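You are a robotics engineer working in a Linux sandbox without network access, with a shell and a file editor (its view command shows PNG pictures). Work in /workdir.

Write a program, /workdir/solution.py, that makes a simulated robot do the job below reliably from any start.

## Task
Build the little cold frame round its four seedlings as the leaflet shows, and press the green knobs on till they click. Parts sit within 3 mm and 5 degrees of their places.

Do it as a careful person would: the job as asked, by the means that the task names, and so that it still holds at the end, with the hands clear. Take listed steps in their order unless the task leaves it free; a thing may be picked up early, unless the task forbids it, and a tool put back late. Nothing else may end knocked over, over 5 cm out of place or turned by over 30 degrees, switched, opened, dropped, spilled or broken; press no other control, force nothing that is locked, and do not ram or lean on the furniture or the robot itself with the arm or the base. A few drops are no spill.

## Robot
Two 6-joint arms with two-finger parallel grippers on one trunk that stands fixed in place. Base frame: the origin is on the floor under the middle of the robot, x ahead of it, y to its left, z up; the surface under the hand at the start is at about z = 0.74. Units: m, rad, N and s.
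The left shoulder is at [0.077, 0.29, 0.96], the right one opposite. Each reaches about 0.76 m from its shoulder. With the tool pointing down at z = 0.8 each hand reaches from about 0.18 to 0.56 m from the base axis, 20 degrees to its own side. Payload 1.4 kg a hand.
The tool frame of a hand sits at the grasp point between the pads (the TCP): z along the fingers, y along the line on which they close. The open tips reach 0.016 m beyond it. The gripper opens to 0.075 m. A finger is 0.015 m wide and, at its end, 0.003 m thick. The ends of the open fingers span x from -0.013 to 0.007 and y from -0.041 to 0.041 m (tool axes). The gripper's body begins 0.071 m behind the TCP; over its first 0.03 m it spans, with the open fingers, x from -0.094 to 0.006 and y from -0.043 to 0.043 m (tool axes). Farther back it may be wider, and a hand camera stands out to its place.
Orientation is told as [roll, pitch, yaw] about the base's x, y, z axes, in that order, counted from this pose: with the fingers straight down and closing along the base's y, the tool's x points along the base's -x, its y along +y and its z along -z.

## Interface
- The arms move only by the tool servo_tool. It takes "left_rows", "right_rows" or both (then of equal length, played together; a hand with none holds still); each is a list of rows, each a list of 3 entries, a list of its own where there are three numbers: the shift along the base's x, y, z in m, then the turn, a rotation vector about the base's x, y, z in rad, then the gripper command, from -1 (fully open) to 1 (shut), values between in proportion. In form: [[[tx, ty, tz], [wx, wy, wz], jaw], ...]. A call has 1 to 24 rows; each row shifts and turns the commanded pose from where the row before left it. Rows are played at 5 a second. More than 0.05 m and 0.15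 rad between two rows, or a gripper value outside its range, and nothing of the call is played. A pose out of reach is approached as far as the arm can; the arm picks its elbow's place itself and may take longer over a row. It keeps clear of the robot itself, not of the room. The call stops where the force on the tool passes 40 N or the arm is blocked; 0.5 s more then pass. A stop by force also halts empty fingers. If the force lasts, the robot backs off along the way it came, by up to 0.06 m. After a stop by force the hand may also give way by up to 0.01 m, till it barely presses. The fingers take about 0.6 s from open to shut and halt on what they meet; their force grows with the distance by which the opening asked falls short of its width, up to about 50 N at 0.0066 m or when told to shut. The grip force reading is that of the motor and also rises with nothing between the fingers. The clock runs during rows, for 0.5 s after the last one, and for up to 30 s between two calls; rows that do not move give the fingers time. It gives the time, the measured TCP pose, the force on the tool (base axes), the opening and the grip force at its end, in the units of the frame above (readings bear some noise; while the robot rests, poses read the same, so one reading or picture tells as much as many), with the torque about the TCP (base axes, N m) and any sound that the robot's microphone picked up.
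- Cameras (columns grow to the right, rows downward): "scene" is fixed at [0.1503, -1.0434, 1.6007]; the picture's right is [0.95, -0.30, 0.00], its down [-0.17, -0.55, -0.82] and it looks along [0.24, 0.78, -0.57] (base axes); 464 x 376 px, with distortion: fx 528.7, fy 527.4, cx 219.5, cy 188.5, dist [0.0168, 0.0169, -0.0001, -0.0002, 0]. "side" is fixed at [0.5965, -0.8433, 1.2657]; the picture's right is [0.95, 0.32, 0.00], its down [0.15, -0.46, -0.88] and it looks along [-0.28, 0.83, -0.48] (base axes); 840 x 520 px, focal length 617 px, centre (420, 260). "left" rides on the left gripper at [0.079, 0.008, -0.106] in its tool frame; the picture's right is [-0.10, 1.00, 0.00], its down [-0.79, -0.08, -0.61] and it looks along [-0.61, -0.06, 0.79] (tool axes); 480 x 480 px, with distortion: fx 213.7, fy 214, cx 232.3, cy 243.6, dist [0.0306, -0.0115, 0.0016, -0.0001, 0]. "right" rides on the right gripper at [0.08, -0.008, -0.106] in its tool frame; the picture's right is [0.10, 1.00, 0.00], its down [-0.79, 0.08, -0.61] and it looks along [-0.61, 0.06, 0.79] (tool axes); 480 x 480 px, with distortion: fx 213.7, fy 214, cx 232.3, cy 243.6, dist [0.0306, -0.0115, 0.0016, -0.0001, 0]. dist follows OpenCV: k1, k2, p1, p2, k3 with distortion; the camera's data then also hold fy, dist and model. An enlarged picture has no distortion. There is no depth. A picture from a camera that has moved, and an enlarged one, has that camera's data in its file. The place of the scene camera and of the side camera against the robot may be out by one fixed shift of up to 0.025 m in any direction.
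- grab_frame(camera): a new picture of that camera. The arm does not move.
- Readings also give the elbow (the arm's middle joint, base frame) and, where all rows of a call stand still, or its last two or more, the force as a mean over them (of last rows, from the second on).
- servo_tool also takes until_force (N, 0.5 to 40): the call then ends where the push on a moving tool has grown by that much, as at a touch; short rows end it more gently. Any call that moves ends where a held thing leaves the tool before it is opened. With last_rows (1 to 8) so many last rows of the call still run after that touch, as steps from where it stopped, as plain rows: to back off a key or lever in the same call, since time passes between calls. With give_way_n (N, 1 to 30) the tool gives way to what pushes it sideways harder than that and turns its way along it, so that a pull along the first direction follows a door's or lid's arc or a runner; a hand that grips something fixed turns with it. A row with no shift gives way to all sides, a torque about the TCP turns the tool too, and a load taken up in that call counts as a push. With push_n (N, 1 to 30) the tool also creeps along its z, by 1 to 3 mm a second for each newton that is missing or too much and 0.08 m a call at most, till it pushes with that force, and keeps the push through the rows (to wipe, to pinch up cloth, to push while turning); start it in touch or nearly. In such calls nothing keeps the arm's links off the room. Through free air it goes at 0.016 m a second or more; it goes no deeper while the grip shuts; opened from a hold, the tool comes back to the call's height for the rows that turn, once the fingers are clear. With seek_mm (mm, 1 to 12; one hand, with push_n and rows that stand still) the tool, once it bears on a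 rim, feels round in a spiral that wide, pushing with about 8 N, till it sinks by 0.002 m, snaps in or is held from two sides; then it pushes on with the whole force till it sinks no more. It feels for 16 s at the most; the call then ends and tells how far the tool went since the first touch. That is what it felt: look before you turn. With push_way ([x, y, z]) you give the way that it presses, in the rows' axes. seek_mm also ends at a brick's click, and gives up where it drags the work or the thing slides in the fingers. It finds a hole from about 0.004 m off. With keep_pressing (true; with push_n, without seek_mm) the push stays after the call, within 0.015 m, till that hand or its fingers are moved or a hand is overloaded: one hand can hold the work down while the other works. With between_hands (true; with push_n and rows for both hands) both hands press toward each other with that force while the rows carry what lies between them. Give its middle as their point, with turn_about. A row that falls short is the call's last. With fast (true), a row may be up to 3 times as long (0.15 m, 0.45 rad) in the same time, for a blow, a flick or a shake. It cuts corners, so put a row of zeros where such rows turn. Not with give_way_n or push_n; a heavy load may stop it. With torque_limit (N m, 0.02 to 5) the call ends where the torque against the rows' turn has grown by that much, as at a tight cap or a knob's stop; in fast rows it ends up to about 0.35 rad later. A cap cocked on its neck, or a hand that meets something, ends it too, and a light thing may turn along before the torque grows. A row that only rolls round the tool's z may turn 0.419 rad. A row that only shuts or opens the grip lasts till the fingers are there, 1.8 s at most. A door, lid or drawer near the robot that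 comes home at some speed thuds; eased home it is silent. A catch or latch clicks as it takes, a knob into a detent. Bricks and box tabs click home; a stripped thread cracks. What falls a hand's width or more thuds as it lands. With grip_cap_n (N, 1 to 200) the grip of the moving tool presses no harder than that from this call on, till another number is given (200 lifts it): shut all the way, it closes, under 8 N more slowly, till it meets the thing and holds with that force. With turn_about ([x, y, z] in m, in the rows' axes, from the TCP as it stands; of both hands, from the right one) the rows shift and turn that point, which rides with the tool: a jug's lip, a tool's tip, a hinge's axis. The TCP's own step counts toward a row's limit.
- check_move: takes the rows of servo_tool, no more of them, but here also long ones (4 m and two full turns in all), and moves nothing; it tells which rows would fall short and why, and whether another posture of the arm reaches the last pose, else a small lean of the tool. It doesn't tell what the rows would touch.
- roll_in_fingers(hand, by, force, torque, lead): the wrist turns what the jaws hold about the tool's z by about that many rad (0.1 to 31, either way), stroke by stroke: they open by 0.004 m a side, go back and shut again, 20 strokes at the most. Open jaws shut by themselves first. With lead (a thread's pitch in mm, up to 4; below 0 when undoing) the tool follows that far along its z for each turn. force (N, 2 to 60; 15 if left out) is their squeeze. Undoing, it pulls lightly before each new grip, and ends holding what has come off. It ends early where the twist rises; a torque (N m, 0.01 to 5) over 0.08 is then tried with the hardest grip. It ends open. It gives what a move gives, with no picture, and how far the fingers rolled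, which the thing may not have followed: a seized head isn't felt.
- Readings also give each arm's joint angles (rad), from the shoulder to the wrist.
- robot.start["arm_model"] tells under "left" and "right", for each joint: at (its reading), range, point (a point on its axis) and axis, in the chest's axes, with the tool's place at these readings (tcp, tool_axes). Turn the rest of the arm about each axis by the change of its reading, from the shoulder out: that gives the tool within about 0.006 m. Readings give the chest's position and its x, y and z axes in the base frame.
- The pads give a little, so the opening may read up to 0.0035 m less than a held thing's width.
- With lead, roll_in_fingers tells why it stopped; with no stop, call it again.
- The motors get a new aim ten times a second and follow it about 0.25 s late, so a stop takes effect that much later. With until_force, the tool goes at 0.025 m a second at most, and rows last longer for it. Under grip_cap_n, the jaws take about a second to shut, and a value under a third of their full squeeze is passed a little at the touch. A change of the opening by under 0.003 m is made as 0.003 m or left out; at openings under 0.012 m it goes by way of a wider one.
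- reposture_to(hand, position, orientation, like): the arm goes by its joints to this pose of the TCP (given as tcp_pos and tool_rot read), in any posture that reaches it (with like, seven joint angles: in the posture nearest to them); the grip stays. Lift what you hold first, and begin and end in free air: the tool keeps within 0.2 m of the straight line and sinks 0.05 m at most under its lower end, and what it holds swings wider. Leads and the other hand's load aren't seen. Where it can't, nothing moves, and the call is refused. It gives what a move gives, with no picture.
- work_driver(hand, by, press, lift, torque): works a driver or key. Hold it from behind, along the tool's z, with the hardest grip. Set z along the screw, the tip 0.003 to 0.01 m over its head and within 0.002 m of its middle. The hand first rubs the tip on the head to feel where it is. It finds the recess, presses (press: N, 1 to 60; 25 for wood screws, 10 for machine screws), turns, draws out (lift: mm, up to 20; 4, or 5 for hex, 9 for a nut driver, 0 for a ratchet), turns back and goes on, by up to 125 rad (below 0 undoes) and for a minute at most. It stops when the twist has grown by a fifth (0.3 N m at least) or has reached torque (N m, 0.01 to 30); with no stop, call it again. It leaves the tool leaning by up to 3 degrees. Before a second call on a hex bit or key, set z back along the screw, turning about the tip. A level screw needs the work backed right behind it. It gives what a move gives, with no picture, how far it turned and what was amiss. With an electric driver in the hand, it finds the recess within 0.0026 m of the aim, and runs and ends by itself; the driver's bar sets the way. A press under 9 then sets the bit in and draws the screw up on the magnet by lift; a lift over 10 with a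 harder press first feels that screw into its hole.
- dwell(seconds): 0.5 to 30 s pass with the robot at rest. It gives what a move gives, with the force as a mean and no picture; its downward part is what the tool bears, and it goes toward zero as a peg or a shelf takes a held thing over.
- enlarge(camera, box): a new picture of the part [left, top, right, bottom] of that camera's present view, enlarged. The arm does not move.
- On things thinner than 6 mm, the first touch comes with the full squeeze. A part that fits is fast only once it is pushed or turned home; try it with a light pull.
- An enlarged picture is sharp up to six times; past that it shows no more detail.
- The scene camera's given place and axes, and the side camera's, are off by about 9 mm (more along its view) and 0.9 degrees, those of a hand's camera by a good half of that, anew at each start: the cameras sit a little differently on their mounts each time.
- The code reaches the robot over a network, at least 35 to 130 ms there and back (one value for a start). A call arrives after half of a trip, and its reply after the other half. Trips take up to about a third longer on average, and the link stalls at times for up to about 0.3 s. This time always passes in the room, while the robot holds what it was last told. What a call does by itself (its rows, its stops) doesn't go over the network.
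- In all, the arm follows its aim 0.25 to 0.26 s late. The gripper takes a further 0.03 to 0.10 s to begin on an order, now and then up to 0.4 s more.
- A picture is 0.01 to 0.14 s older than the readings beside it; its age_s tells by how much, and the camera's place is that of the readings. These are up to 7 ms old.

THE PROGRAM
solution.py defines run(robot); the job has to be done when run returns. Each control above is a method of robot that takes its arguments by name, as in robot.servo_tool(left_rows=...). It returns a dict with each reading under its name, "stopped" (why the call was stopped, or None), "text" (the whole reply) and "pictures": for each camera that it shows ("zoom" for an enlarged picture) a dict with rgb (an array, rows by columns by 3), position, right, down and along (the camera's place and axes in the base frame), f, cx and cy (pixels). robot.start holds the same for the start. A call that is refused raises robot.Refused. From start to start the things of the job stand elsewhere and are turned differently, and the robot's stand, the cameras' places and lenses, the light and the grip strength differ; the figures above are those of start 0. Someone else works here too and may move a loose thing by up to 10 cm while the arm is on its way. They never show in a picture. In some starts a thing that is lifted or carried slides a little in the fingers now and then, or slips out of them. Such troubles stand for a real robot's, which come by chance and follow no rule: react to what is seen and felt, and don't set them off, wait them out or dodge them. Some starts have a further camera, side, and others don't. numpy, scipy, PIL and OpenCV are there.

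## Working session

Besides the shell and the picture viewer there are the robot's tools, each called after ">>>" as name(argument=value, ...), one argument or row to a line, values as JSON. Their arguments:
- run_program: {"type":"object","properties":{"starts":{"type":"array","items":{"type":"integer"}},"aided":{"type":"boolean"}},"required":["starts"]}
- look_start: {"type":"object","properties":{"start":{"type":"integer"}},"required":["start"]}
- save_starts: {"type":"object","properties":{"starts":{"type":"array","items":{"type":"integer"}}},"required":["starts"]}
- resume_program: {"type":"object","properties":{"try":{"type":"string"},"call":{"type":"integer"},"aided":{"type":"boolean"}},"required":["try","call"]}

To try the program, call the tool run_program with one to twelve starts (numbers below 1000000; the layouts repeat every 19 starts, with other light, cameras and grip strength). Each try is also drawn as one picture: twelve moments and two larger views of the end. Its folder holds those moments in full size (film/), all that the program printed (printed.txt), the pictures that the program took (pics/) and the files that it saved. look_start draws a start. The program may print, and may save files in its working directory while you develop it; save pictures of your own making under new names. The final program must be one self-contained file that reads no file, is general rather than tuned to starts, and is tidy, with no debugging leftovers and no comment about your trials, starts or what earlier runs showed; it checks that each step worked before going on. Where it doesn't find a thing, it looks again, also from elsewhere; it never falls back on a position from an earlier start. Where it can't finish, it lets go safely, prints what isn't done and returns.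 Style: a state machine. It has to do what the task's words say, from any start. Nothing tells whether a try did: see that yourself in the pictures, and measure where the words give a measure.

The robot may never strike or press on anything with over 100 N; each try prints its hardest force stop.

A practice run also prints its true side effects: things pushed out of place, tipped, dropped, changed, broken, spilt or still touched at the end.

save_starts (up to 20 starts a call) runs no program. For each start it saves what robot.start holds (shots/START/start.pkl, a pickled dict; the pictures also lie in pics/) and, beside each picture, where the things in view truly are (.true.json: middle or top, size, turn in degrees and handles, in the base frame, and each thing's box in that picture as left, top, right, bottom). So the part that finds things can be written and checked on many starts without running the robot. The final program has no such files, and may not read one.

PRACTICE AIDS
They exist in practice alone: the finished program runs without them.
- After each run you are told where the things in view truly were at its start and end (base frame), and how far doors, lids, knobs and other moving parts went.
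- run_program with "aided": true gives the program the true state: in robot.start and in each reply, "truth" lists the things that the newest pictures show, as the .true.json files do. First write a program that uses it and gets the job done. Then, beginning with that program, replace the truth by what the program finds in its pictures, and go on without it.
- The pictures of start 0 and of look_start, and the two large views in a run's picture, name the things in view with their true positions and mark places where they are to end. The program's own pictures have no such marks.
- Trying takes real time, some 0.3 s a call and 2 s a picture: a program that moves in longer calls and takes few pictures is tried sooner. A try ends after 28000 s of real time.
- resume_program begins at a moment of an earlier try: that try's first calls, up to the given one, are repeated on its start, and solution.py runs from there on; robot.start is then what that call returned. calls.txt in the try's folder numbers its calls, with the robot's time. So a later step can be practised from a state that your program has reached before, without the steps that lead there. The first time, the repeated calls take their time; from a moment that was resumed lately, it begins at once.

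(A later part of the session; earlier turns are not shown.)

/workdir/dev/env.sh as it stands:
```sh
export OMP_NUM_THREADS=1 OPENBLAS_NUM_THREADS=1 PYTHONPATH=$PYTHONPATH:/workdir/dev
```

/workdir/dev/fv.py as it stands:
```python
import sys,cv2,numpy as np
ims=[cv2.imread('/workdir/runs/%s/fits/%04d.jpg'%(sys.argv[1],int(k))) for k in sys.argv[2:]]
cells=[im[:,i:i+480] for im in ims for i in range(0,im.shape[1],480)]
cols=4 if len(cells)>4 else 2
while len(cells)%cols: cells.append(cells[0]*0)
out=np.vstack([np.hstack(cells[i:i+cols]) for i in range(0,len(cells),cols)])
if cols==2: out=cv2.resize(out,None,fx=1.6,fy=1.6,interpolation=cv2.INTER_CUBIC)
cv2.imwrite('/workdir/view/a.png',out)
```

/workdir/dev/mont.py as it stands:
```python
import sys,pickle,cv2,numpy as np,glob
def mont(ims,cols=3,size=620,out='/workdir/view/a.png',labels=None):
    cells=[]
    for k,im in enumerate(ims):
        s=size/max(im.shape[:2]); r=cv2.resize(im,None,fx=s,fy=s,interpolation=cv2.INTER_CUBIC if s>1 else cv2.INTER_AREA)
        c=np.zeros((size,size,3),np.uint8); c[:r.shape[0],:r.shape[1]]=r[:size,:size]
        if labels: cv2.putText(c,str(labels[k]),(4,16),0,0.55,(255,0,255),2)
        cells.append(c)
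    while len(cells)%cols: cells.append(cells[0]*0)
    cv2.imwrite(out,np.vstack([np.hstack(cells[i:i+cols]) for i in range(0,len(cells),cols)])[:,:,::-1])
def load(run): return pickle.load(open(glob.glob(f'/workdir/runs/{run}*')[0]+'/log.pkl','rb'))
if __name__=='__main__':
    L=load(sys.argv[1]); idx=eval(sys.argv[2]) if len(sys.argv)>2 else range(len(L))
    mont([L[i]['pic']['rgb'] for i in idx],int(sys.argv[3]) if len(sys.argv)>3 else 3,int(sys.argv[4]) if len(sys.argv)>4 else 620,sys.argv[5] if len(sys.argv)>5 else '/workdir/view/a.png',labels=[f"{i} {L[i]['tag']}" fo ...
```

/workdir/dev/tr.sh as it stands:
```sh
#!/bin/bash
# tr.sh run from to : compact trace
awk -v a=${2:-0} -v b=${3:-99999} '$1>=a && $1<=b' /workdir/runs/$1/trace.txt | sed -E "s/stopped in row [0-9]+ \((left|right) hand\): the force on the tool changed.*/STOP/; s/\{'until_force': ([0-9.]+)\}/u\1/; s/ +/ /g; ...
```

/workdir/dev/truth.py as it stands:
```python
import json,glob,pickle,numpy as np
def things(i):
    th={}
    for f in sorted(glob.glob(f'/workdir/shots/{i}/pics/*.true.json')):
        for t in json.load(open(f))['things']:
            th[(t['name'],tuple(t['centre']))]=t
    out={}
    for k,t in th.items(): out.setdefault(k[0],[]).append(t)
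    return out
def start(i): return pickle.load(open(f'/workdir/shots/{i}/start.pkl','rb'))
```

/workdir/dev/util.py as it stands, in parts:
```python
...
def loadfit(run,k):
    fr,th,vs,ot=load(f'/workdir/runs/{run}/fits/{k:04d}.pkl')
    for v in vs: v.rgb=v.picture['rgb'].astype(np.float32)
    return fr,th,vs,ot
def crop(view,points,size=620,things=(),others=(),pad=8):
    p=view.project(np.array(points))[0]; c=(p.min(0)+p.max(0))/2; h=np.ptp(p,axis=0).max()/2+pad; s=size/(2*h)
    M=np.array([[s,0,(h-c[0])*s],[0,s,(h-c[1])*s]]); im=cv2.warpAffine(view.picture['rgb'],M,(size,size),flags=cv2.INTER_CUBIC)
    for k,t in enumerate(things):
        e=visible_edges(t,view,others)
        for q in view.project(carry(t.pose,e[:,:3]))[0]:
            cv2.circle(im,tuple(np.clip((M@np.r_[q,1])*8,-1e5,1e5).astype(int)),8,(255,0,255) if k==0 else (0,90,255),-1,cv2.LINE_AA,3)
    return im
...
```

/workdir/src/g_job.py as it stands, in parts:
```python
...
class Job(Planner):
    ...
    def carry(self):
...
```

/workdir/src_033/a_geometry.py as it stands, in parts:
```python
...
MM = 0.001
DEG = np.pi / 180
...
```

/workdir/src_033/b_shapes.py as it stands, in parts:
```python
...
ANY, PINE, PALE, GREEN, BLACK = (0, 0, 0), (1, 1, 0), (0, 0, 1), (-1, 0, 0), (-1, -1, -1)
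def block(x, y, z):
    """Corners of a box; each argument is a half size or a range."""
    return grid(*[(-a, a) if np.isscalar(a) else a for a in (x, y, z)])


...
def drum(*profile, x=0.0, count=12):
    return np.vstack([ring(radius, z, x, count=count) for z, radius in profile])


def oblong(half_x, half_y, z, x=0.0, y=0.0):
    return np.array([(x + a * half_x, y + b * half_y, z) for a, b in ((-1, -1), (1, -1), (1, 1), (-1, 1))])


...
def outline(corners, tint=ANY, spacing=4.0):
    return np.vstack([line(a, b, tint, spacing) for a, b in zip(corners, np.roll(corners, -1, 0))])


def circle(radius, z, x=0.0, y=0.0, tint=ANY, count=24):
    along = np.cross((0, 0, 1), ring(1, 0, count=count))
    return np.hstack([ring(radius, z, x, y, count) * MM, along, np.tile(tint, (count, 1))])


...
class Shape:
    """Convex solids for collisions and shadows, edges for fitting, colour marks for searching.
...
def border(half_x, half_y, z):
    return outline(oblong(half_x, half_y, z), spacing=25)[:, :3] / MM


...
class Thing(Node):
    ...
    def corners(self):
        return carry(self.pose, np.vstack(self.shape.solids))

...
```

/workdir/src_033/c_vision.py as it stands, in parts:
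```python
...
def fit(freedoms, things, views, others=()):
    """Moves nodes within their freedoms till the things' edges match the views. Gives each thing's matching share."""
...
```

```bash
cd /workdir/dev; . ./env.sh; W=140 bash tr.sh 036_start68 795 872 | grep -v " rows u1[02]\|JUMP.*find_again" | head -60; echo; W=130 bash tr.sh 036_start56 830 958 | grep -v " rows u1[02]" | grep -v " fit " | head -70
```

```text
797 fit 209 measure lid [0.34 0.74 0.56 0.42 0.54 0.55] frame 0.5/0.1 hand 0.2/0.1 hand 0.9/0.1 lid 0.2/0.1
797 JUMP 210 measure lid [0.53 0.67 0.56 0.42 0.55 0.55] 19.4/2.1 [364.19 151.77 855.27] [0.02 0.01 1. ]
797 off [ 4.2 8.01 -9.1 ] [-1.04 1.19 -0.67] miss 9.7
803 fit 211 measure lid [0.2 0.61 0.52 0.2 0.52 0.48] frame 0.9/0.0 hand 1.1/0.1 hand 1.8/0.5 lid 1.5/2.7
803 off [ 1.71 -0.69 8.8 ] [-0.17 -0.05 -0.22] miss 2.1
806 fit 212 measure lid [0.21 0.61 0.5 0.34 0.49 0.49] frame 0.3/0.0 hand 0.4/0.0 hand 1.8/0.5 lid 1.3/2.2
806 off [ 0.82 -0.27 8.36] [-0.18 -0.02 -0.13] miss 1.0
807 r 1 rows u8 at [345.5, 153.2, 920.8] F [0.9, 0.8, 0.6] w 18.7 g 56.3 
809 fit 213 measure lid [0.44 0.58 0.5 0.23 0.51 0.49] frame 0.3/0.0 hand 0.2/0.1 hand 1.6/0.3 lid 4.9/1.6
809 off [ 1.05 1.83 -3.49] [-0.69 -0.61 -0.08] miss 2.2
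809 STATE release
810 r 1 rows {} at [345.7, 152.8, 919.3] F [0.7, 1.6, -0.2] w 25.7 g 0.1 
811 STATE verify
813 fit 214 measure lid [0.37 0.64 0.55 0.12 0.62 0.53] frame 0.3/0.0 hand 0.5/0.1 hand 0.5/0.3 lid 3.7/1.0
813 off [-2.68 2.39 -0.97] [ 0.18 -0.01 0.96] miss 4.6
816 fit 215 measure lid [0.43 0.65 0.56 0.55 0.59 0.56] frame 0.1/0.1 hand 0.4/0.1 hand 0.8/0.3 lid 3.4/0.8
816 off [-2.52 2.01 -1.07] [-0.74 0.11 0.11] miss 3.3
819 fit 216 measure lid [0.44 0.66 0.44 0.58 0.51 0.58] frame 0.6/0.1 hand 0.5/0.1 hand 1.7/0.2 lid 3.6/1.0
819 off [-2.76 1.98 -1.07] [-0.91 -0.03 -0.3 ] miss 3.7
819 TROUBLE the lid is not where it should be
819 STATE recover
820 r 1 rows {} at [262.1, 75.2, 1010.5] F [0.5, 1.2, 0.5] w 25.7 g 0.1 
821 r 1 rows {} at [262.2, 75.2, 1010.7] F [0.1, 0.2, -0.6] w 35.6 g 0.1 
822 STATE choose
822 STATE survey
849 fit 220 seek lid [0.34 0.5 0.56 0. 0. 0.46] frame 3.2/0.3 hand 3.3/1.2 hand 2.6/0.4 lid 2.1/1.3
849 JUMP 221 seek lid [0.55 0.25 0.1 0. 0. 0.54] 9.5/1.7 [351.31 136.33 863.7 ] [0. 0.02 1. ]
849 seek lid True [351.31 136.33 863.7 ] lean 1 True
849 STATE choose
849 STATE grasp left lid [351.31 136.33 863.7 ] to [356. 136. 864.] tilt 20
851 fit 222 sight lid [0.62 0.45 0. 0. 0. 0.01] frame 0.7/0.3 hand 3.9/0.9 lid 3.7/0.5
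854 fit 223 sight lid [0.43 0.32 0.05 0.19 0. 0. ] frame 2.1/0.4 hand 3.2/0.2 lid 0.5/0.7
858 fit 224 sight lid [0.54 0.3 0.02 0.14 0. 0.02] frame 0.7/0.6 hand 3.8/0.5 lid 0.8/0.4
859 l 1 rows {'grip_cap_n': 200} at [352.3, 143.9, 895.1] F [-0.4, -0.4, 0.1] w 18.7 g 55.9 
860 STATE carry
861 fit 225 carry lid [0.41] lid 0.4/0.3
863 STATE insert
865 fit 226 measure lid [0.38 0.4 0.36 0.74 0.53 0.47] frame 4.6/0.6 hand 1.4/0.7 hand 2.1/0.3 lid 0.2/0.5
865 off [-4.59 -7.54 41.77] [0.25 0.17 1.17] miss 10.0
871 fit 227 measure lid [0.41 0.76 0.64 0.3 0.44 0.45] frame 1.1/0.1 hand 2.3/0.6 hand 0.8/0.1 lid 0.8/2.7
871 off [-1.14 0.25 8.41] [ 0.88 -2.91 -0.08] miss 1.2

832 off [ 0.36 0.44 12.8 ] [-0.02 -0.84 0.16] miss 0.6
833 l 1 rows u8 at [530.5, 96.9, 898.5] F [-0.7, 0.9, 1.7] w 20.0 g 57.9 
834 l 1 rows u8 at [536.5, 93.9, 896.0] F [-3.0, 1.2, 6.4] w 20.0 g 58.5 
836 off [ 4.82 -2.44 7.79] [-3.63 -3.86 -0.1 ] miss 5.4
839 JUMP 225 measure knob [0.63 0.78 0. 0. ] 4.3/20.3 [536.17 92.16 879.14] [ 0.21 -0.09 0.97]
839 off [ 1.66 -0.27 8.19] [ 5.52 12.3 0.77] miss 1.7
845 off [-1.19 0.45 13.31] [ 0.41 0.52 -0.08] miss 1.3
851 off [ 0.08 1.21 13.58] [0.39 0.1 0.38] miss 1.2
855 off [-0.46 -0.74 13.77] [-0.2 -0.3 -0.19] miss 0.9
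856 l 1 rows u8 at [529.0, 95.1, 896.1] F [-0.8, 0.7, 2.3] w 20.0 g 57.7 
857 l 1 rows u8 at [531.0, 94.4, 896.6] F [-0.8, 0.6, 1.0] w 20.0 g 58.1 STOP
859 off [ 1.67 -2.62 10. ] [-2.02 -3.5 -0.27] miss 3.1
862 off [ 0.17 -1.14 13.48] [-0.45 -0.76 -0.65] miss 1.1
863 l 1 rows u8 at [529.8, 94.6, 895.8] F [-0.3, 0.4, 1.3] w 20.0 g 57.9 
864 l 1 rows u8 at [530.1, 94.2, 896.4] F [1.1, -0.1, 3.3] w 20.0 g 58.0 STOP
866 off [ 1. -1.84 9.43] [-1.4 -2.38 -0.34] miss 2.1
870 off [ 0.99 -1.31 12.81] [-0.01 -0.33 -0.15] miss 1.6
874 off [-0.51 -0.61 15.51] [ 0.42 0.88 -0.25] miss 0.8
880 off [ 1.63 -0.74 15.41] [-0.21 -0.35 -0.1 ] miss 1.8
884 off [-0.3 1.85 13.38] [0.08 0. 0.65] miss 1.9
888 off [ 1.59 -0.74 16.14] [-0.11 0.23 -0.33] miss 1.7
894 off [-0.45 0.85 13.23] [-0.21 -0.19 0.01] miss 1.0
895 l 1 rows u8 at [529.2, 96.9, 896.7] F [-1.0, 0.9, 0.7] w 20.0 g 58.2 STOP
897 off [-0.09 0.13 10.33] [-0.62 -1.07 0.15] miss 0.2
900 off [ 1.68 0.1 13.53] [-0.46 -0.87 -0.16] miss 1.7
903 off [-1.77 0.49 15.19] [0.2 0.04 0.24] miss 1.8
904 l 1 rows u8 at [526.8, 95.4, 895.0] F [-0.1, 0.2, 2.4] w 20.0 g 58.1 
905 l 1 rows u8 at [527.5, 95.5, 895.2] F [-1.0, 1.2, 3.6] w 20.0 g 57.9 STOP
907 off [-1.12 0.19 8.72] [-0.2 -0.9 0.34] miss 1.1
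910 off [-0.13 -0.07 12.52] [0.23 0.05 0.06] miss 0.2
913 off [ 0.68 -0.29 15.1 ] [ 0.23 0.29 -0.2 ] miss 0.7
914 l 1 rows u8 at [527.3, 96.1, 894.1] F [-1.4, 0.7, 5.5] w 20.0 g 58.1 
915 l 1 rows u8 at [527.5, 96.1, 894.5] F [-1.7, 0.9, 5.1] w 20.0 g 58.2 STOP
917 off [-1.48 0.52 8.33] [-0.2 -0.93 0.53] miss 1.6
921 off [-0.94 0.76 13.78] [ 0.11 -0.43 0.16] miss 1.2
922 l 1 rows u8 at [527.5, 96.2, 893.9] F [0.0, 0.4, 1.4] w 20.0 g 58.2 
923 l 1 rows u8 at [527.7, 96.2, 894.5] F [-1.5, 0.8, 3.3] w 20.0 g 57.9 STOP
925 off [-1.1 0.86 8.26] [-0.36 -1.1 0.24] miss 1.4
928 off [-1.14 0.45 12.89] [-0.15 -1.07 0.21] miss 1.2
934 off [-1.94 -3.06 15.82] [-0.24 -0.07 -0.6 ] miss 3.6
940 off [ 0.18 -1.13 14.54] [-0.26 -0.59 0.28] miss 1.1
941 l 1 rows u8 at [531.7, 94.4, 895.9] F [0.7, -0.4, 2.7] w 20.0 g 58.0 
942 l 1 rows u8 at [533.0, 94.6, 896.5] F [-2.3, 1.1, 4.0] w 20.0 g 58.1 STOP
944 off [ 1.27 -1.88 9.53] [-1.23 -2.12 0.37] miss 2.3
947 off [ 4.21 -2.36 12.88] [ 0.11 -0.5 0.53] miss 4.8
950 off [ 2.09 0.06 15.65] [-0.03 -0.25 0.18] miss 2.1
951 l 1 rows u8 at [530.4, 98.2, 893.8] F [0.0, -0.6, 3.4] w 20.0 g 57.9 
952 l 1 rows u8 at [530.6, 98.1, 894.1] F [-0.7, 0.2, 2.1] w 20.0 g 57.9 STOP
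954 off [0.8 0.46 7.51] [-0.58 -0.49 0.09] miss 0.9
958 off [ 1.82 0.84 13.78] [0.1 0.29 0.1 ] miss 2.0
958 TROUBLE the knob does not go in
958 STATE recover
```

```bash
cd /workdir/dev; . ./env.sh; W=140 bash tr.sh 036_start56 805 836 | grep -v " rows u1[02]"; W=140 bash tr.sh 036_start56 836 958 | grep " fit " | head -12; W=140 bash tr.sh 036_start68 775 797 | grep -v " rows u1[02]"; python fv.py 036_start56 223 229 233 241; cp /workdir/view/a.png /workdir/view/b.png; python fv.py 036_start68 207 209 211 215
```

```text
805 l 4 rows {} at [404.4, 63.9, 889.2] F [-1.0, 0.8, 11.4] w 20.0 g 58.4 
806 l 4 rows {} at [404.7, 63.4, 890.6] F [-0.1, -1.1, 4.3] w 20.0 g 58.2 
807 l 3 rows {} at [405.6, 63.8, 891.1] F [-1.0, 0.6, -1.3] w 20.0 g 57.8 
807 STATE release
808 l 1 rows {} at [406.1, 62.5, 891.7] F [-1.7, 1.2, 0.6] w 27.8 g 0.0 
809 STATE verify
811 fit 216 measure knob [0.58 0.79 0.58] frame 0.4/0.3 hand 1.0/0.4 hand 0.7/0.1 knob 0.7/0.5
811 off [-0.3 -0.39 -0.44] [-0.44 -0.17 -0. ] miss 0.5
811 STATE choose
811 STATE grasp left knob [592.2 173.11 740. ] to [534. 92. 871.] tilt 40
813 fit 217 sight knob [0.67] hand 1.8/0.2 knob 1.7/0.2
815 fit 218 sight knob [0.59] hand 1.5/0.1 knob 0.2/0.0
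816 l 1 rows {'grip_cap_n': 200} at [590.3, 177.5, 759.8] F [-0.9, 0.0, 2.1] w 20.0 g 58.2 
817 STATE carry
818 fit 219 carry knob [0.66] knob 0.6/0.7
820 STATE insert
822 fit 220 measure knob [0.55 0.8 0.7 0. ] frame 1.5/0.1 hand 0.8/0.1 hand 1.7/0.2 knob 2.4/1.0
822 off [-1.71 -0.36 37.61] [ 1.18 2.09 -0.72] miss 1.7
827 fit 221 measure knob [0.62 0.8 0. 0. ] frame 0.3/0.2 hand 2.1/0.3 hand 0.8/0.1 knob 1.8/1.7
827 off [ 0.62 1.38 15.29] [1.16 0.96 0.73] miss 1.5
832 fit 222 measure knob [0.6 0.78 0. 0. ] frame 0.3/0.0 hand 1.1/0.2 hand 0.3/0.1 knob 0.5/0.8
832 off [ 0.36 0.44 12.8 ] [-0.02 -0.84 0.16] miss 0.6
833 l 1 rows u8 at [530.5, 96.9, 898.5] F [-0.7, 0.9, 1.7] w 20.0 g 57.9 
834 l 1 rows u8 at [536.5, 93.9, 896.0] F [-3.0, 1.2, 6.4] w 20.0 g 58.5 
836 fit 223 measure knob [0.51 0.8 0. 0. ] frame 2.1/0.0 hand 2.7/0.6 hand 1.3/0.2 knob 1.3/2.7
836 off [ 4.82 -2.44 7.79] [-3.63 -3.86 -0.1 ] miss 5.4
836 fit 223 measure knob [0.51 0.8 0. 0. ] frame 2.1/0.0 hand 2.7/0.6 hand 1.3/0.2 knob 1.3/2.7
839 fit 224 measure knob [0.5 0.79 0. 0. ] frame 1.9/0.0 hand 1.5/0.3 hand 0.3/0.1 knob 0.7/2.9
845 fit 226 measure knob [0.78 0.78 0. 0. ] frame 0.1/0.3 hand 1.0/0.2 hand 0.9/0.1 knob 1.2/0.3
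851 fit 227 measure knob [0.76 0.75 0. 0. ] frame 0.6/0.1 hand 1.3/0.2 hand 0.5/0.1 knob 0.1/0.3
855 fit 228 measure knob [0.76 0.75 0. 0. ] frame 0.1/0.0 hand 1.0/0.3 hand 0.2/0.0 knob 0.2/0.4
859 fit 229 measure knob [0.68 0.64 0. 0. ] frame 1.9/0.2 hand 1.4/0.4 hand 0.4/0.1 knob 1.4/2.2
862 fit 230 measure knob [0.76 0.71 0. 0. ] frame 0.8/0.2 hand 0.5/0.1 hand 0.7/0.3 knob 0.7/2.3
866 fit 231 measure knob [0.66 0.66 0. 0. ] frame 1.0/0.0 hand 0.7/0.3 hand 0.9/0.4 knob 0.7/0.9
870 fit 232 measure knob [0.83 0.74 0. 0. ] frame 2.0/0.0 hand 1.2/0.4 hand 1.0/0.3 knob 0.9/1.8
874 fit 233 measure knob [0.84 0.77 0. 0. ] frame 1.0/0.0 hand 1.8/0.2 hand 0.6/0.2 knob 1.2/0.6
880 fit 234 measure knob [0.78 0.79 0. 0. ] frame 0.6/0.0 hand 1.5/0.5 hand 0.5/0.1 knob 0.1/0.3
884 fit 235 measure knob [0.82 0.75 0. 0. ] frame 0.2/0.2 hand 0.7/0.5 hand 0.2/0.2 knob 0.8/0.2
775 fit 204 sight lid [0.87] hand 1.2/0.2 lid 1.2/0.1
779 fit 205 sight lid [0.57] hand 1.2/0.4 lid 0.1/0.1
780 r 1 rows {'grip_cap_n': 200} at [383.7, -271.6, 773.9] F [0.0, 0.1, -0.5] w 18.7 g 55.3 
781 STATE carry
782 fit 206 carry lid [0.43] lid 4.5/0.5
785 STATE insert
787 fit 207 measure lid [0.31 0.77 0.62 0.12 0.62 0.54] frame 1.0/0.1 hand 1.0/0.2 hand 0.7/0.3 lid 4.5/0.7
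787 off [ 3.64 0.2 46.15] [ 0.18 -0.56 -0.77] miss 4.4
791 fit 208 measure lid [0.4 0.75 0.56 0.52 0.54 0.56] frame 0.2/0.1 hand 0.4/0.1 hand 1.1/0.2 lid 1.5/3.5
791 off [ 1.24 -2.32 9.45] [-0.31 -3.46 -0.26] miss 2.8
797 fit 209 measure lid [0.34 0.74 0.56 0.42 0.54 0.55] frame 0.5/0.1 hand 0.2/0.1 hand 0.9/0.1 lid 0.2/0.1
797 JUMP 210 measure lid [0.53 0.67 0.56 0.42 0.55 0.55] 19.4/2.1 [364.19 151.77 855.27] [0.02 0.01 1. ]
797 off [ 4.2 8.01 -9.1 ] [-1.04 1.19 -0.67] miss 9.7
```

View /workdir/view/b.png

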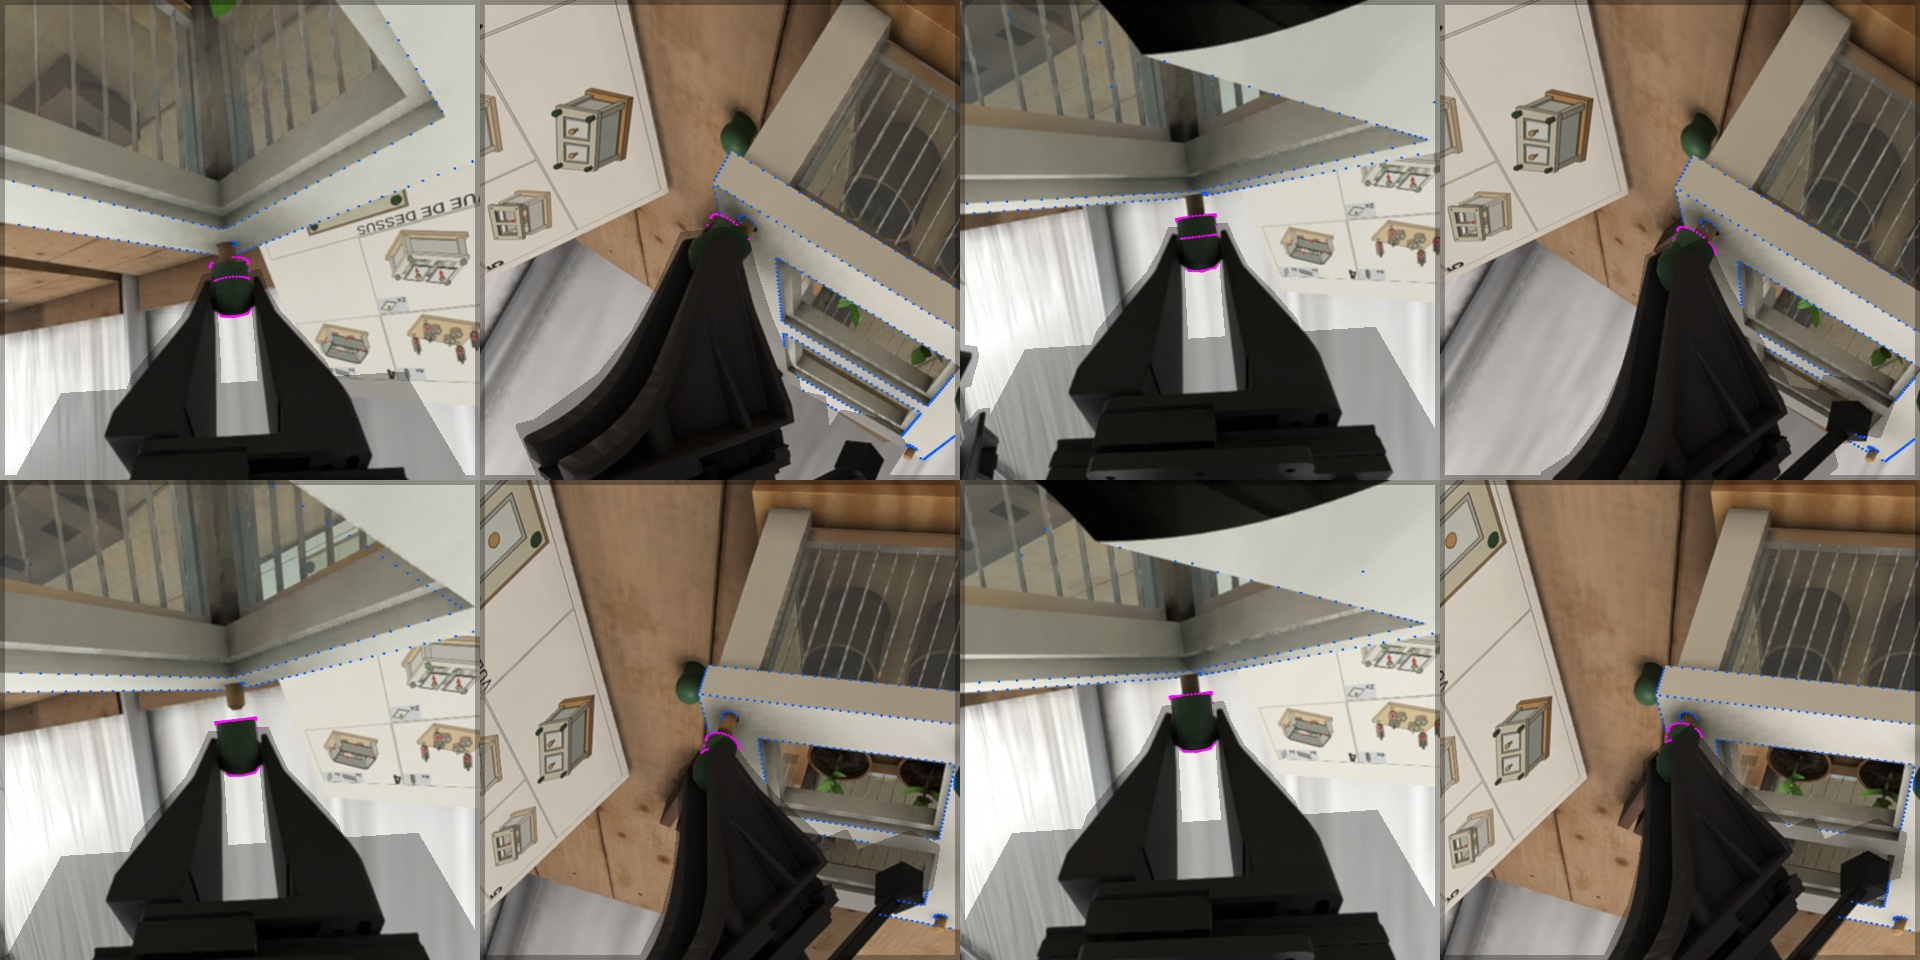

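View /workdir/view/a.png

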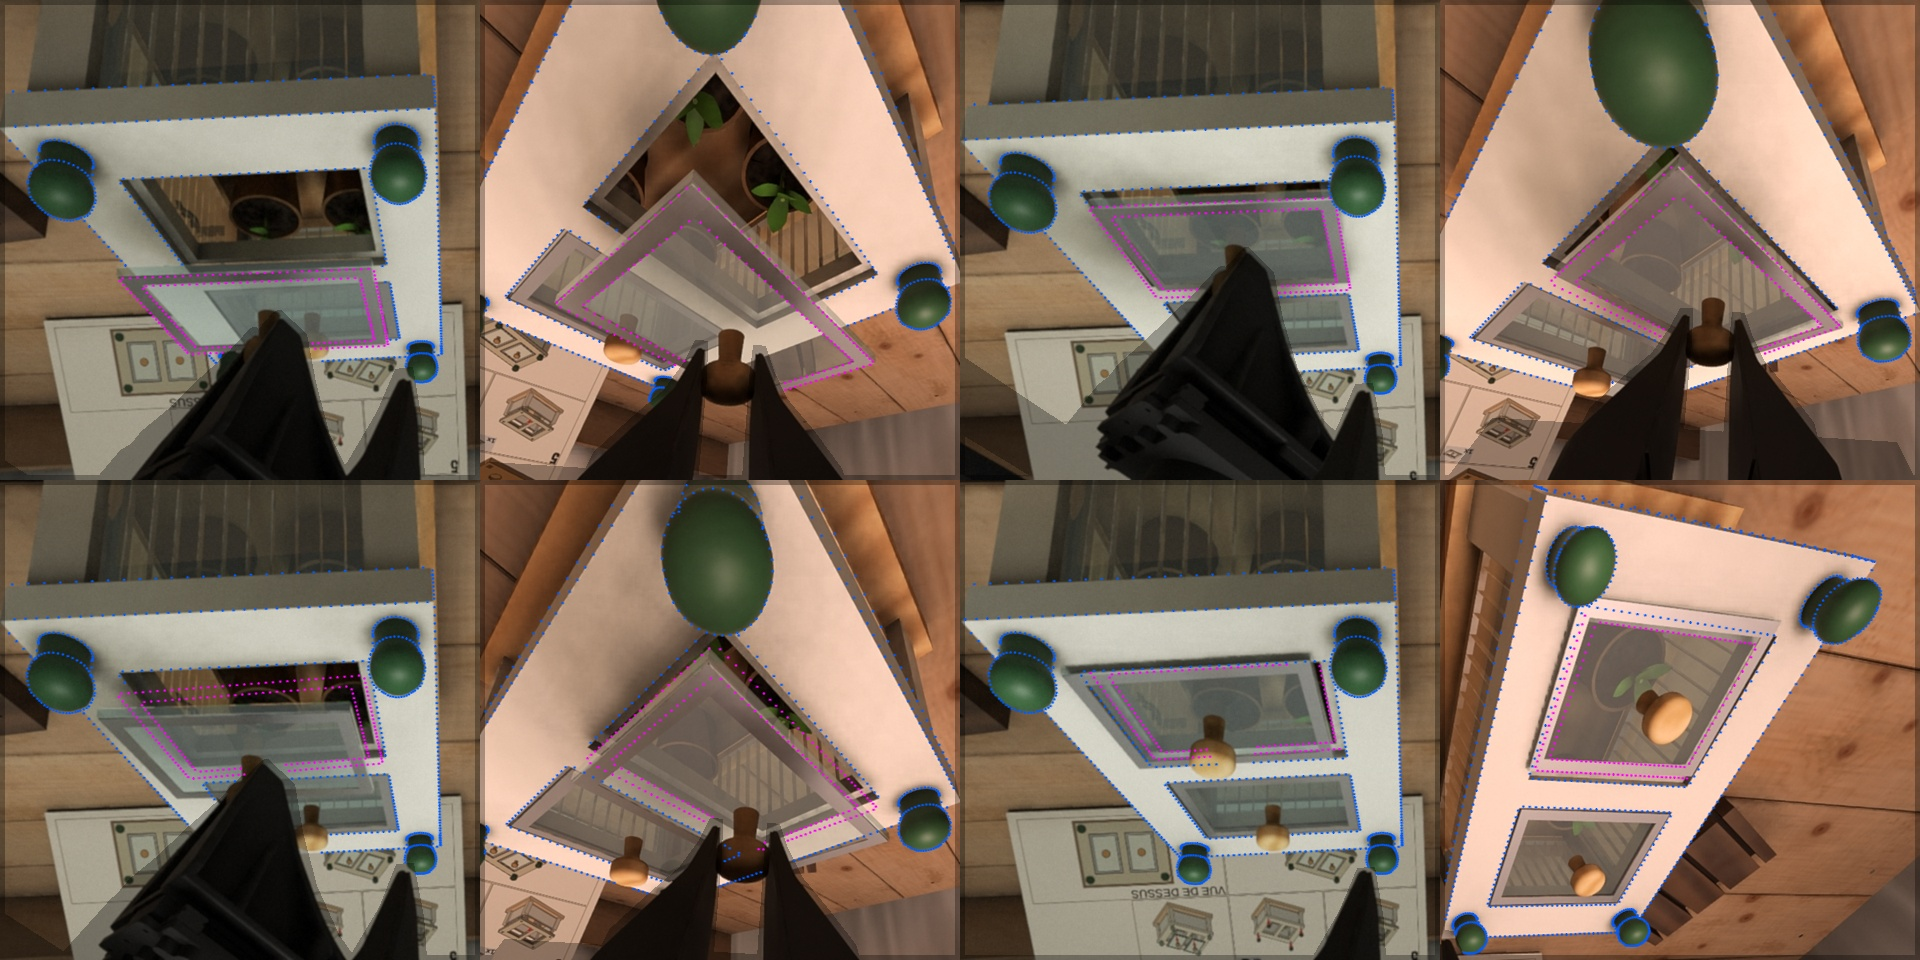

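```bash
cd /workdir/dev; sed -n 1,107p ../src/b_shapes.py; grep -h "fit.* measure lid\|fit.* carry lid" /workdir/runs/03[36]*/trace.txt | sed -E 's/.*(measure|carry) lid \[([0-9.]+).*/\2/' | sort -n | awk '{a[NR]=$1} END{print NR,a[1],a[int(NR*.05)],a[int(NR*.25)],a[int(NR*.5)],a[int(NR*.9)]}'; for k in pot post "short pane" "long pane" frame knob; do echo -n "$k "; grep -h "fit.* measure $k" /workdir/runs/03[36]*/trace.txt | sed -E "s/.*measure $k \[([0-9.]+).*/\1/" | sort -n | awk '{a[NR]=$1} END{print NR,a[1],a[int(NR*.05)],a[int(NR*.25)],a[int(NR*.5)],a[int(NR*.9)]}'; done; grep "JUMP.* \(measure\|carry\|sight\)" /workdir/runs/03[36]*/trace.txt | sed -E 's/ +/ /g; s/.*start//' | cut -c1-130
```

```text
from a_geometry import *

# ----------------------------------------------------------------------------
# Shapes. They are written down in millimetres.
# ----------------------------------------------------------------------------

ANY, PINE, PALE, GREEN, BLACK = (0, 0, 0), (1, 1, 0), (0, 0, 1), (-1, 0, 0), (-1, -1, -1)


def block(x, y, z):
    """Corners of a box; each argument is a half size or a range."""
    return grid(*[(-a, a) if np.isscalar(a) else a for a in (x, y, z)])


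def ring(radius, z, x=0.0, y=0.0, count=12):
    angle = np.arange(count) * 2 * np.pi / count
    return np.stack([x + radius * np.cos(angle), y + radius * np.sin(angle), z + 0 * angle], 1)


def drum(*profile, x=0.0, count=12):
    return np.vstack([ring(radius, z, x, count=count) for z, radius in profile])


def oblong(half_x, half_y, z, x=0.0, y=0.0):
    return np.array([(x + a * half_x, y + b * half_y, z) for a, b in ((-1, -1), (1, -1), (1, 1), (-1, 1))])


def line(start, end, tint=ANY, spacing=4.0):
    """Edge samples: place, direction, and the colour that grows toward the left of the edge."""
    start, end = np.array(start, float), np.array(end, float)
    length = norm(end - start)
    count = max(1, round(length / spacing))
    along = 0.5 + ((np.arange(count) + 0.5) / count - 0.5) * max(0.0, 1 - 1 / length)
    places = (start + along[:, None] * (end - start)) * MM
    return np.hstack([places, np.tile(np.r_[unit(end - start), tint], (count, 1))])


def outline(corners, tint=ANY, spacing=4.0):
    return np.vstack([line(a, b, tint, spacing) for a, b in zip(corners, np.roll(corners, -1, 0))])


def circle(radius, z, x=0.0, y=0.0, tint=ANY, count=24):
    along = np.cross((0, 0, 1), ring(1, 0, count=count))
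    return np.hstack([ring(radius, z, x, y, count) * MM, along, np.tile(tint, (count, 1))])


def uprights(corners, height, spacing=4.0):
    return np.vstack([line(corner, corner + np.array([0, 0, height]), ANY, spacing) for corner in corners])


def skin(corners, spacing):
    """Points spread over the surface of a convex solid."""
    points = []
    for triangle in corners[ConvexHull(corners).simplices]:
        count = int(norm(triangle - np.roll(triangle, 1, 0)).max() / spacing * 1.5) + 1
        shares = grid(range(count + 1), range(count + 1))
        shares = shares[shares.sum(1) <= count] / count
        points.append(triangle[0] + shares @ (triangle[1:] - triangle[0]))
    points = np.vstack([corners] + points)
    kept = np.unique(np.round(points / spacing), axis=0, return_index=True)[1]
    return points[np.union1d(kept, np.arange(len(corners)))]


class Shape:
    """Convex solids for collisions and shadows, edges for fitting, colour marks for searching.

    cones: (z0, r0, z1, r1) and heads: (profile, tint), both round the z axis, give edges that depend on the eye.
    marks: (colour map, weight, points); symmetry: the turn that leaves the look unchanged, 0 for any.
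    """

    def __init__(self, solids, edges=(), cones=(), heads=(), marks=(), symmetry=np.pi, spacing=10.0):
        self.solids = [np.array(corners, float) * MM for corners in solids]
        faces = [np.unique(ConvexHull(corners).equations.round(6), axis=0) for corners in self.solids]
        self.planes = np.stack([np.resize(f, (max(map(len, faces)), 4)) for f in faces])
        self.skin = np.vstack([skin(corners, spacing * MM) for corners in self.solids])
        self.centre = (self.skin.min(0) + self.skin.max(0)) / 2
        self.radius = norm(self.skin - self.centre).max()
        self.edges = np.vstack([np.zeros((0, 9)), *edges])
        self.cones = np.array(cones) * MM
        self.heads = [(drum(*profile, count=36), tint) for profile, tint in heads]
        self.marks = [(name, weight, np.array(points, float) * MM) for name, weight, points in marks]
        self.symmetry, self.opaque = symmetry, self

    def edges_from(self, eye):
        edges = [self.edges]
        for z0, r0, z1, r1 in self.cones:
            share, side = grid(np.linspace(0.1, 0.9, max(3, int((z1 - z0) / 0.0025))), (-1, 1)).T
            z, radius, slope = z0 + share * (z1 - z0), r0 + share * (r1 - r0), (r0 - r1) / (z1 - z0)
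            cosine = (radius + slope * (z - eye[2])) / (norm(eye[:2]) + 1e-6)
            angle = np.arctan2(eye[1], eye[0]) + side * np.arccos(cosine.clip(-1, 1))
            places = np.stack([radius * np.cos(angle), radius * np.sin(angle), z], 1)
            along = unit(np.cross(np.stack([np.cos(angle), np.sin(angle), slope + 0 * z], 1), places - eye))
            edges.append(np.hstack([places, along, 0 * along])[abs(cosine) < 0.95])
        for points, tint in self.heads:
            rays = points * MM - eye
            forward = unit(rays.mean(0))
            across = unit(np.cross(forward, (0.01, 0.02, 1)))
            rim = points[ConvexHull(rays @ np.c_[np.cross(forward, across), across] / (rays @ forward)[:, None]).vertices]
            edges.append(outline(rim, tint, 1.8))
        return np.vstack(edges)

    def distance(self, points):
        """Distance of points in the shape's frame from it; too small off the corners, below 0 inside."""
        return (self.planes[..., :3] @ points.T + self.planes[..., 3:]).max(1).min(0)

    def hides(self, points, eye, margin):
        """Which points the shape, grown by the margin, hides from the eye."""
350 0.2 0.34 0.43 0.56 0.79
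pot 508 0.14 0.61 0.68 0.73 0.9
post 709 0.68 0.73 0.78 0.82 0.86
short pane 344 0.49 0.57 0.63 0.66 0.72
long pane 362 0.52 0.55 0.6 0.64 0.71
frame 142 0.21 0.77 0.81 0.85 0.9
knob 698 0.3 0.53 0.62 0.67 0.76
35/trace.txt: 650 808.7 JUMP 172 measure knob [0.75 0.72 0.53] 2.2/4.6 [525.41 105.29 879.18] [ 0.01 -0.02 1. ]
38/trace.txt: 432 533.7 JUMP 119 sight short pane [0.55 0.83] 1.2/3.2 [492.68 388.24 745. ] [-0.06 0.03 1. ]
43/trace.txt: 726 969.7 JUMP 194 measure knob [0.69 0.86 0.6 0.68 0. ] 0.9/15.6 [355.88 67.22 876.51] [0.12 0.21 0.97]
44/trace.txt: 506 710.4 JUMP 140 sight frame [0.17] 5.4/0.2 [281.2 281.42 739.61] [0. 0. 1.]
44/trace.txt: 509 714.2 JUMP 142 sight frame [0.18] 3.4/0.1 [283.26 286.9 739.6 ] [ 0. -0. 1.]
56/trace.txt: 839 1031.0 JUMP 225 measure knob [0.63 0.78 0. 0. ] 4.3/20.3 [536.17 92.16 879.14] [ 0.21 -0.09 0.97]
56/trace.txt:1003 1188.0 JUMP 264 measure knob [0.6 0.77 0. 0.4 ] 6.0/20.8 [526.05 97.74 910.35] [ 0.31 -0.17 0.93]
61/trace.txt: 769 969.7 JUMP 205 measure knob [0.59 0.74 0.44 0.6 ] 0.6/4.7 [383.94 23.53 908.95] [-0.13 0.14 0.98]
61/trace.txt: 836 1045.8 JUMP 223 measure knob [0.42 0.64 0.78 0. ] 6.4/23.3 [381.72 21.73 882.91] [ 0.3 -0.23 0.93]
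61/trace.txt: 864 1074.5 JUMP 230 measure knob [0.46 0.76 0.44 0.61] 1.7/7.6 [380.09 21.34 887.75] [ 0.04 -0.04 1. ]
61/trace.txt: 882 1090.7 JUMP 235 measure knob [0.53 0.73 0.44 0.47] 3.3/23.2 [381.69 22.91 869.99] [ 0.28 -0.24 0.93]
61/trace.txt: 912 1139.3 JUMP 241 measure knob [0.6 0.79 0. 0.61 0. ] 0.2/3.9 [ 543.47 -139.05 907.92] [0.09 0.04 0.99]
65/trace.txt: 82 133.2 JUMP 20 measure knob [0.53] 5.2/9.0 [415.96 -27.57 743.5 ] [ 0.15 -0.05 0.99]
65/trace.txt: 782 999.2 JUMP 217 measure knob [0.67 0.91 0. 0.5 0. ] 7.5/28.1 [375.85 269.9 886.32] [-0. -0.44 0.9 ]
65/trace.txt: 787 1007.9 JUMP 219 measure knob [0.64 0.9 0. 0.54 0. ] 8.0/19.5 [374.74 257.38 889.6 ] [-0.01 0.33 0.94]
67/trace.txt: 601 647.1 JUMP 166 sight short pane [0.47 0.8 ] 0.3/3.4 [504.79 417.15 744.38] [-0.01 0. 1. ]
67/trace.txt:1070 1284.2 JUMP 280 measure lid [0.37 0.83 0.31 0.57 0.65 0.39] 5.7/1.4 [450.17 198.74 867.65] [0. 0.02 1. ]
68/trace.txt: 443 635.2 JUMP 124 sight long pane [0.43 0.76] 1.3/4.1 [608.07 356.26 746.62] [ 0.04 -0.02 1. ]
68/trace.txt: 481 695.6 JUMP 135 sight long pane [0.54 0.84] 0.6/3.0 [571.49 372.89 746.97] [ 0.04 -0.02 1. ]
68/trace.txt: 669 939.0 JUMP 180 measure knob [0.65 0.8 0. 0.34] 0.7/3.7 [313.83 211.86 908.42] [-0.11 -0. 0.99]
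68/trace.txt: 797 1145.5 JUMP 210 measure lid [0.53 0.67 0.56 0.42 0.55 0.55] 19.4/2.1 [364.19 151.77 855.27] [0.02 0.01 1. ]
69/trace.txt: 427 583.0 JUMP 142 sight short pane [0.6 0.78] 7.6/0.1 [491.27 358.13 745.36] [-0.07 0.04 1. ]
69/trace.txt: 781 1020.8 JUMP 234 measure knob [0.67 0.82 0.72 0.58] 0.4/3.3 [330.52 97.91 903.76] [0.03 0.05 1. ]
70/trace.txt: 647 790.4 JUMP 182 sight short pane [0.55 0.85] 0.3/2.9 [572.73 341.07 745.16] [0.08 0.05 1. ]
71/trace.txt: 706 903.4 JUMP 205 measure knob [0.57 0.8 0. ] 5.6/4.4 [505.88 268.38 889.8 ] [ 0.02 -0.06 1. ]
71/trace.txt: 963 1357.2 JUMP 263 carry lid [0.73] 3.9/3.6 [387.92 -15.06 786.28] [-0. 0.02 1. ]
72/trace.txt: 211 312.5 JUMP 52 measure pot [0.78 0.91] 10.1/3.6 [388.26 191.64 841.07] [0.01 0.03 1. ]
```

```bash
cd /workdir/dev; . ./env.sh; cat > lidm.py <<'E'
from util import *
def lid(outer=ANY,inner=ANY,bottom=True,handle=True,hz=25,hh=6.3,neck=4.6):
    edges = [outline(oblong(35.5, 51, 4), outer, 3), outline(oblong(29.2, 44.7, 4)[::-1], inner, 3)]
    if bottom: edges.append(outline(oblong(35.5,51,0),ANY,3))
    a=np.arange(-75,76,25)*DEG
    head=list(zip(hz+hh*np.sin(a),10*np.cos(a)))
    marks = [('pale', 1, border(31, 46.5, 4)), ('pale', -0.7, border(44, 60, 2)), ('pale', -0.3, [(0, 0, 26)])]
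    solids = [block(35.5, 51, (0, 4)), drum((4, neck), (20, neck)), drum(*head)]
    return Shape(solids, edges+[circle(neck,4,count=16)]*handle, [(4,neck,19,neck)]*handle,[(head,ANY)]*handle,marks=marks)
E
cat > t1.py <<'E'
from lidm import *
S=lid(); ims=[]
for run,k in (('036_start68',204),('036_start68',205),('036_start68',206),('036_start68',207),('036_start68',208)):
    fr,th,vs,ot=loadfit(run,k); t=th[0]; t.shape=S
    print(fit(fr,th,vs,ot),fit(fr,th,vs,ot))
    for v in vs: ims.append(crop(v,t.corners(),480,[t],ot))
ims.append(crop(vs[1],carry(t.pose,block(12,12,(0,32))*MM),480,[t],ot))
cv2.imwrite('/workdir/view/a.png',np.vstack([np.hstack(ims[:4]),np.hstack(ims[4:8])])[...,::-1])
E
python t1.py
```

```text
[0.67] [0.65]
[0.57] [0.57]
[0.54] [0.54]
[0.61 0.75 0.61 0.18 0.62 0.52] [0.62 0.73 0.61 0.   0.63 0.52]
[0.59 0.75 0.56 0.52 0.54 0.57] [0.58 0.75 0.56 0.52 0.54 0.57]
```

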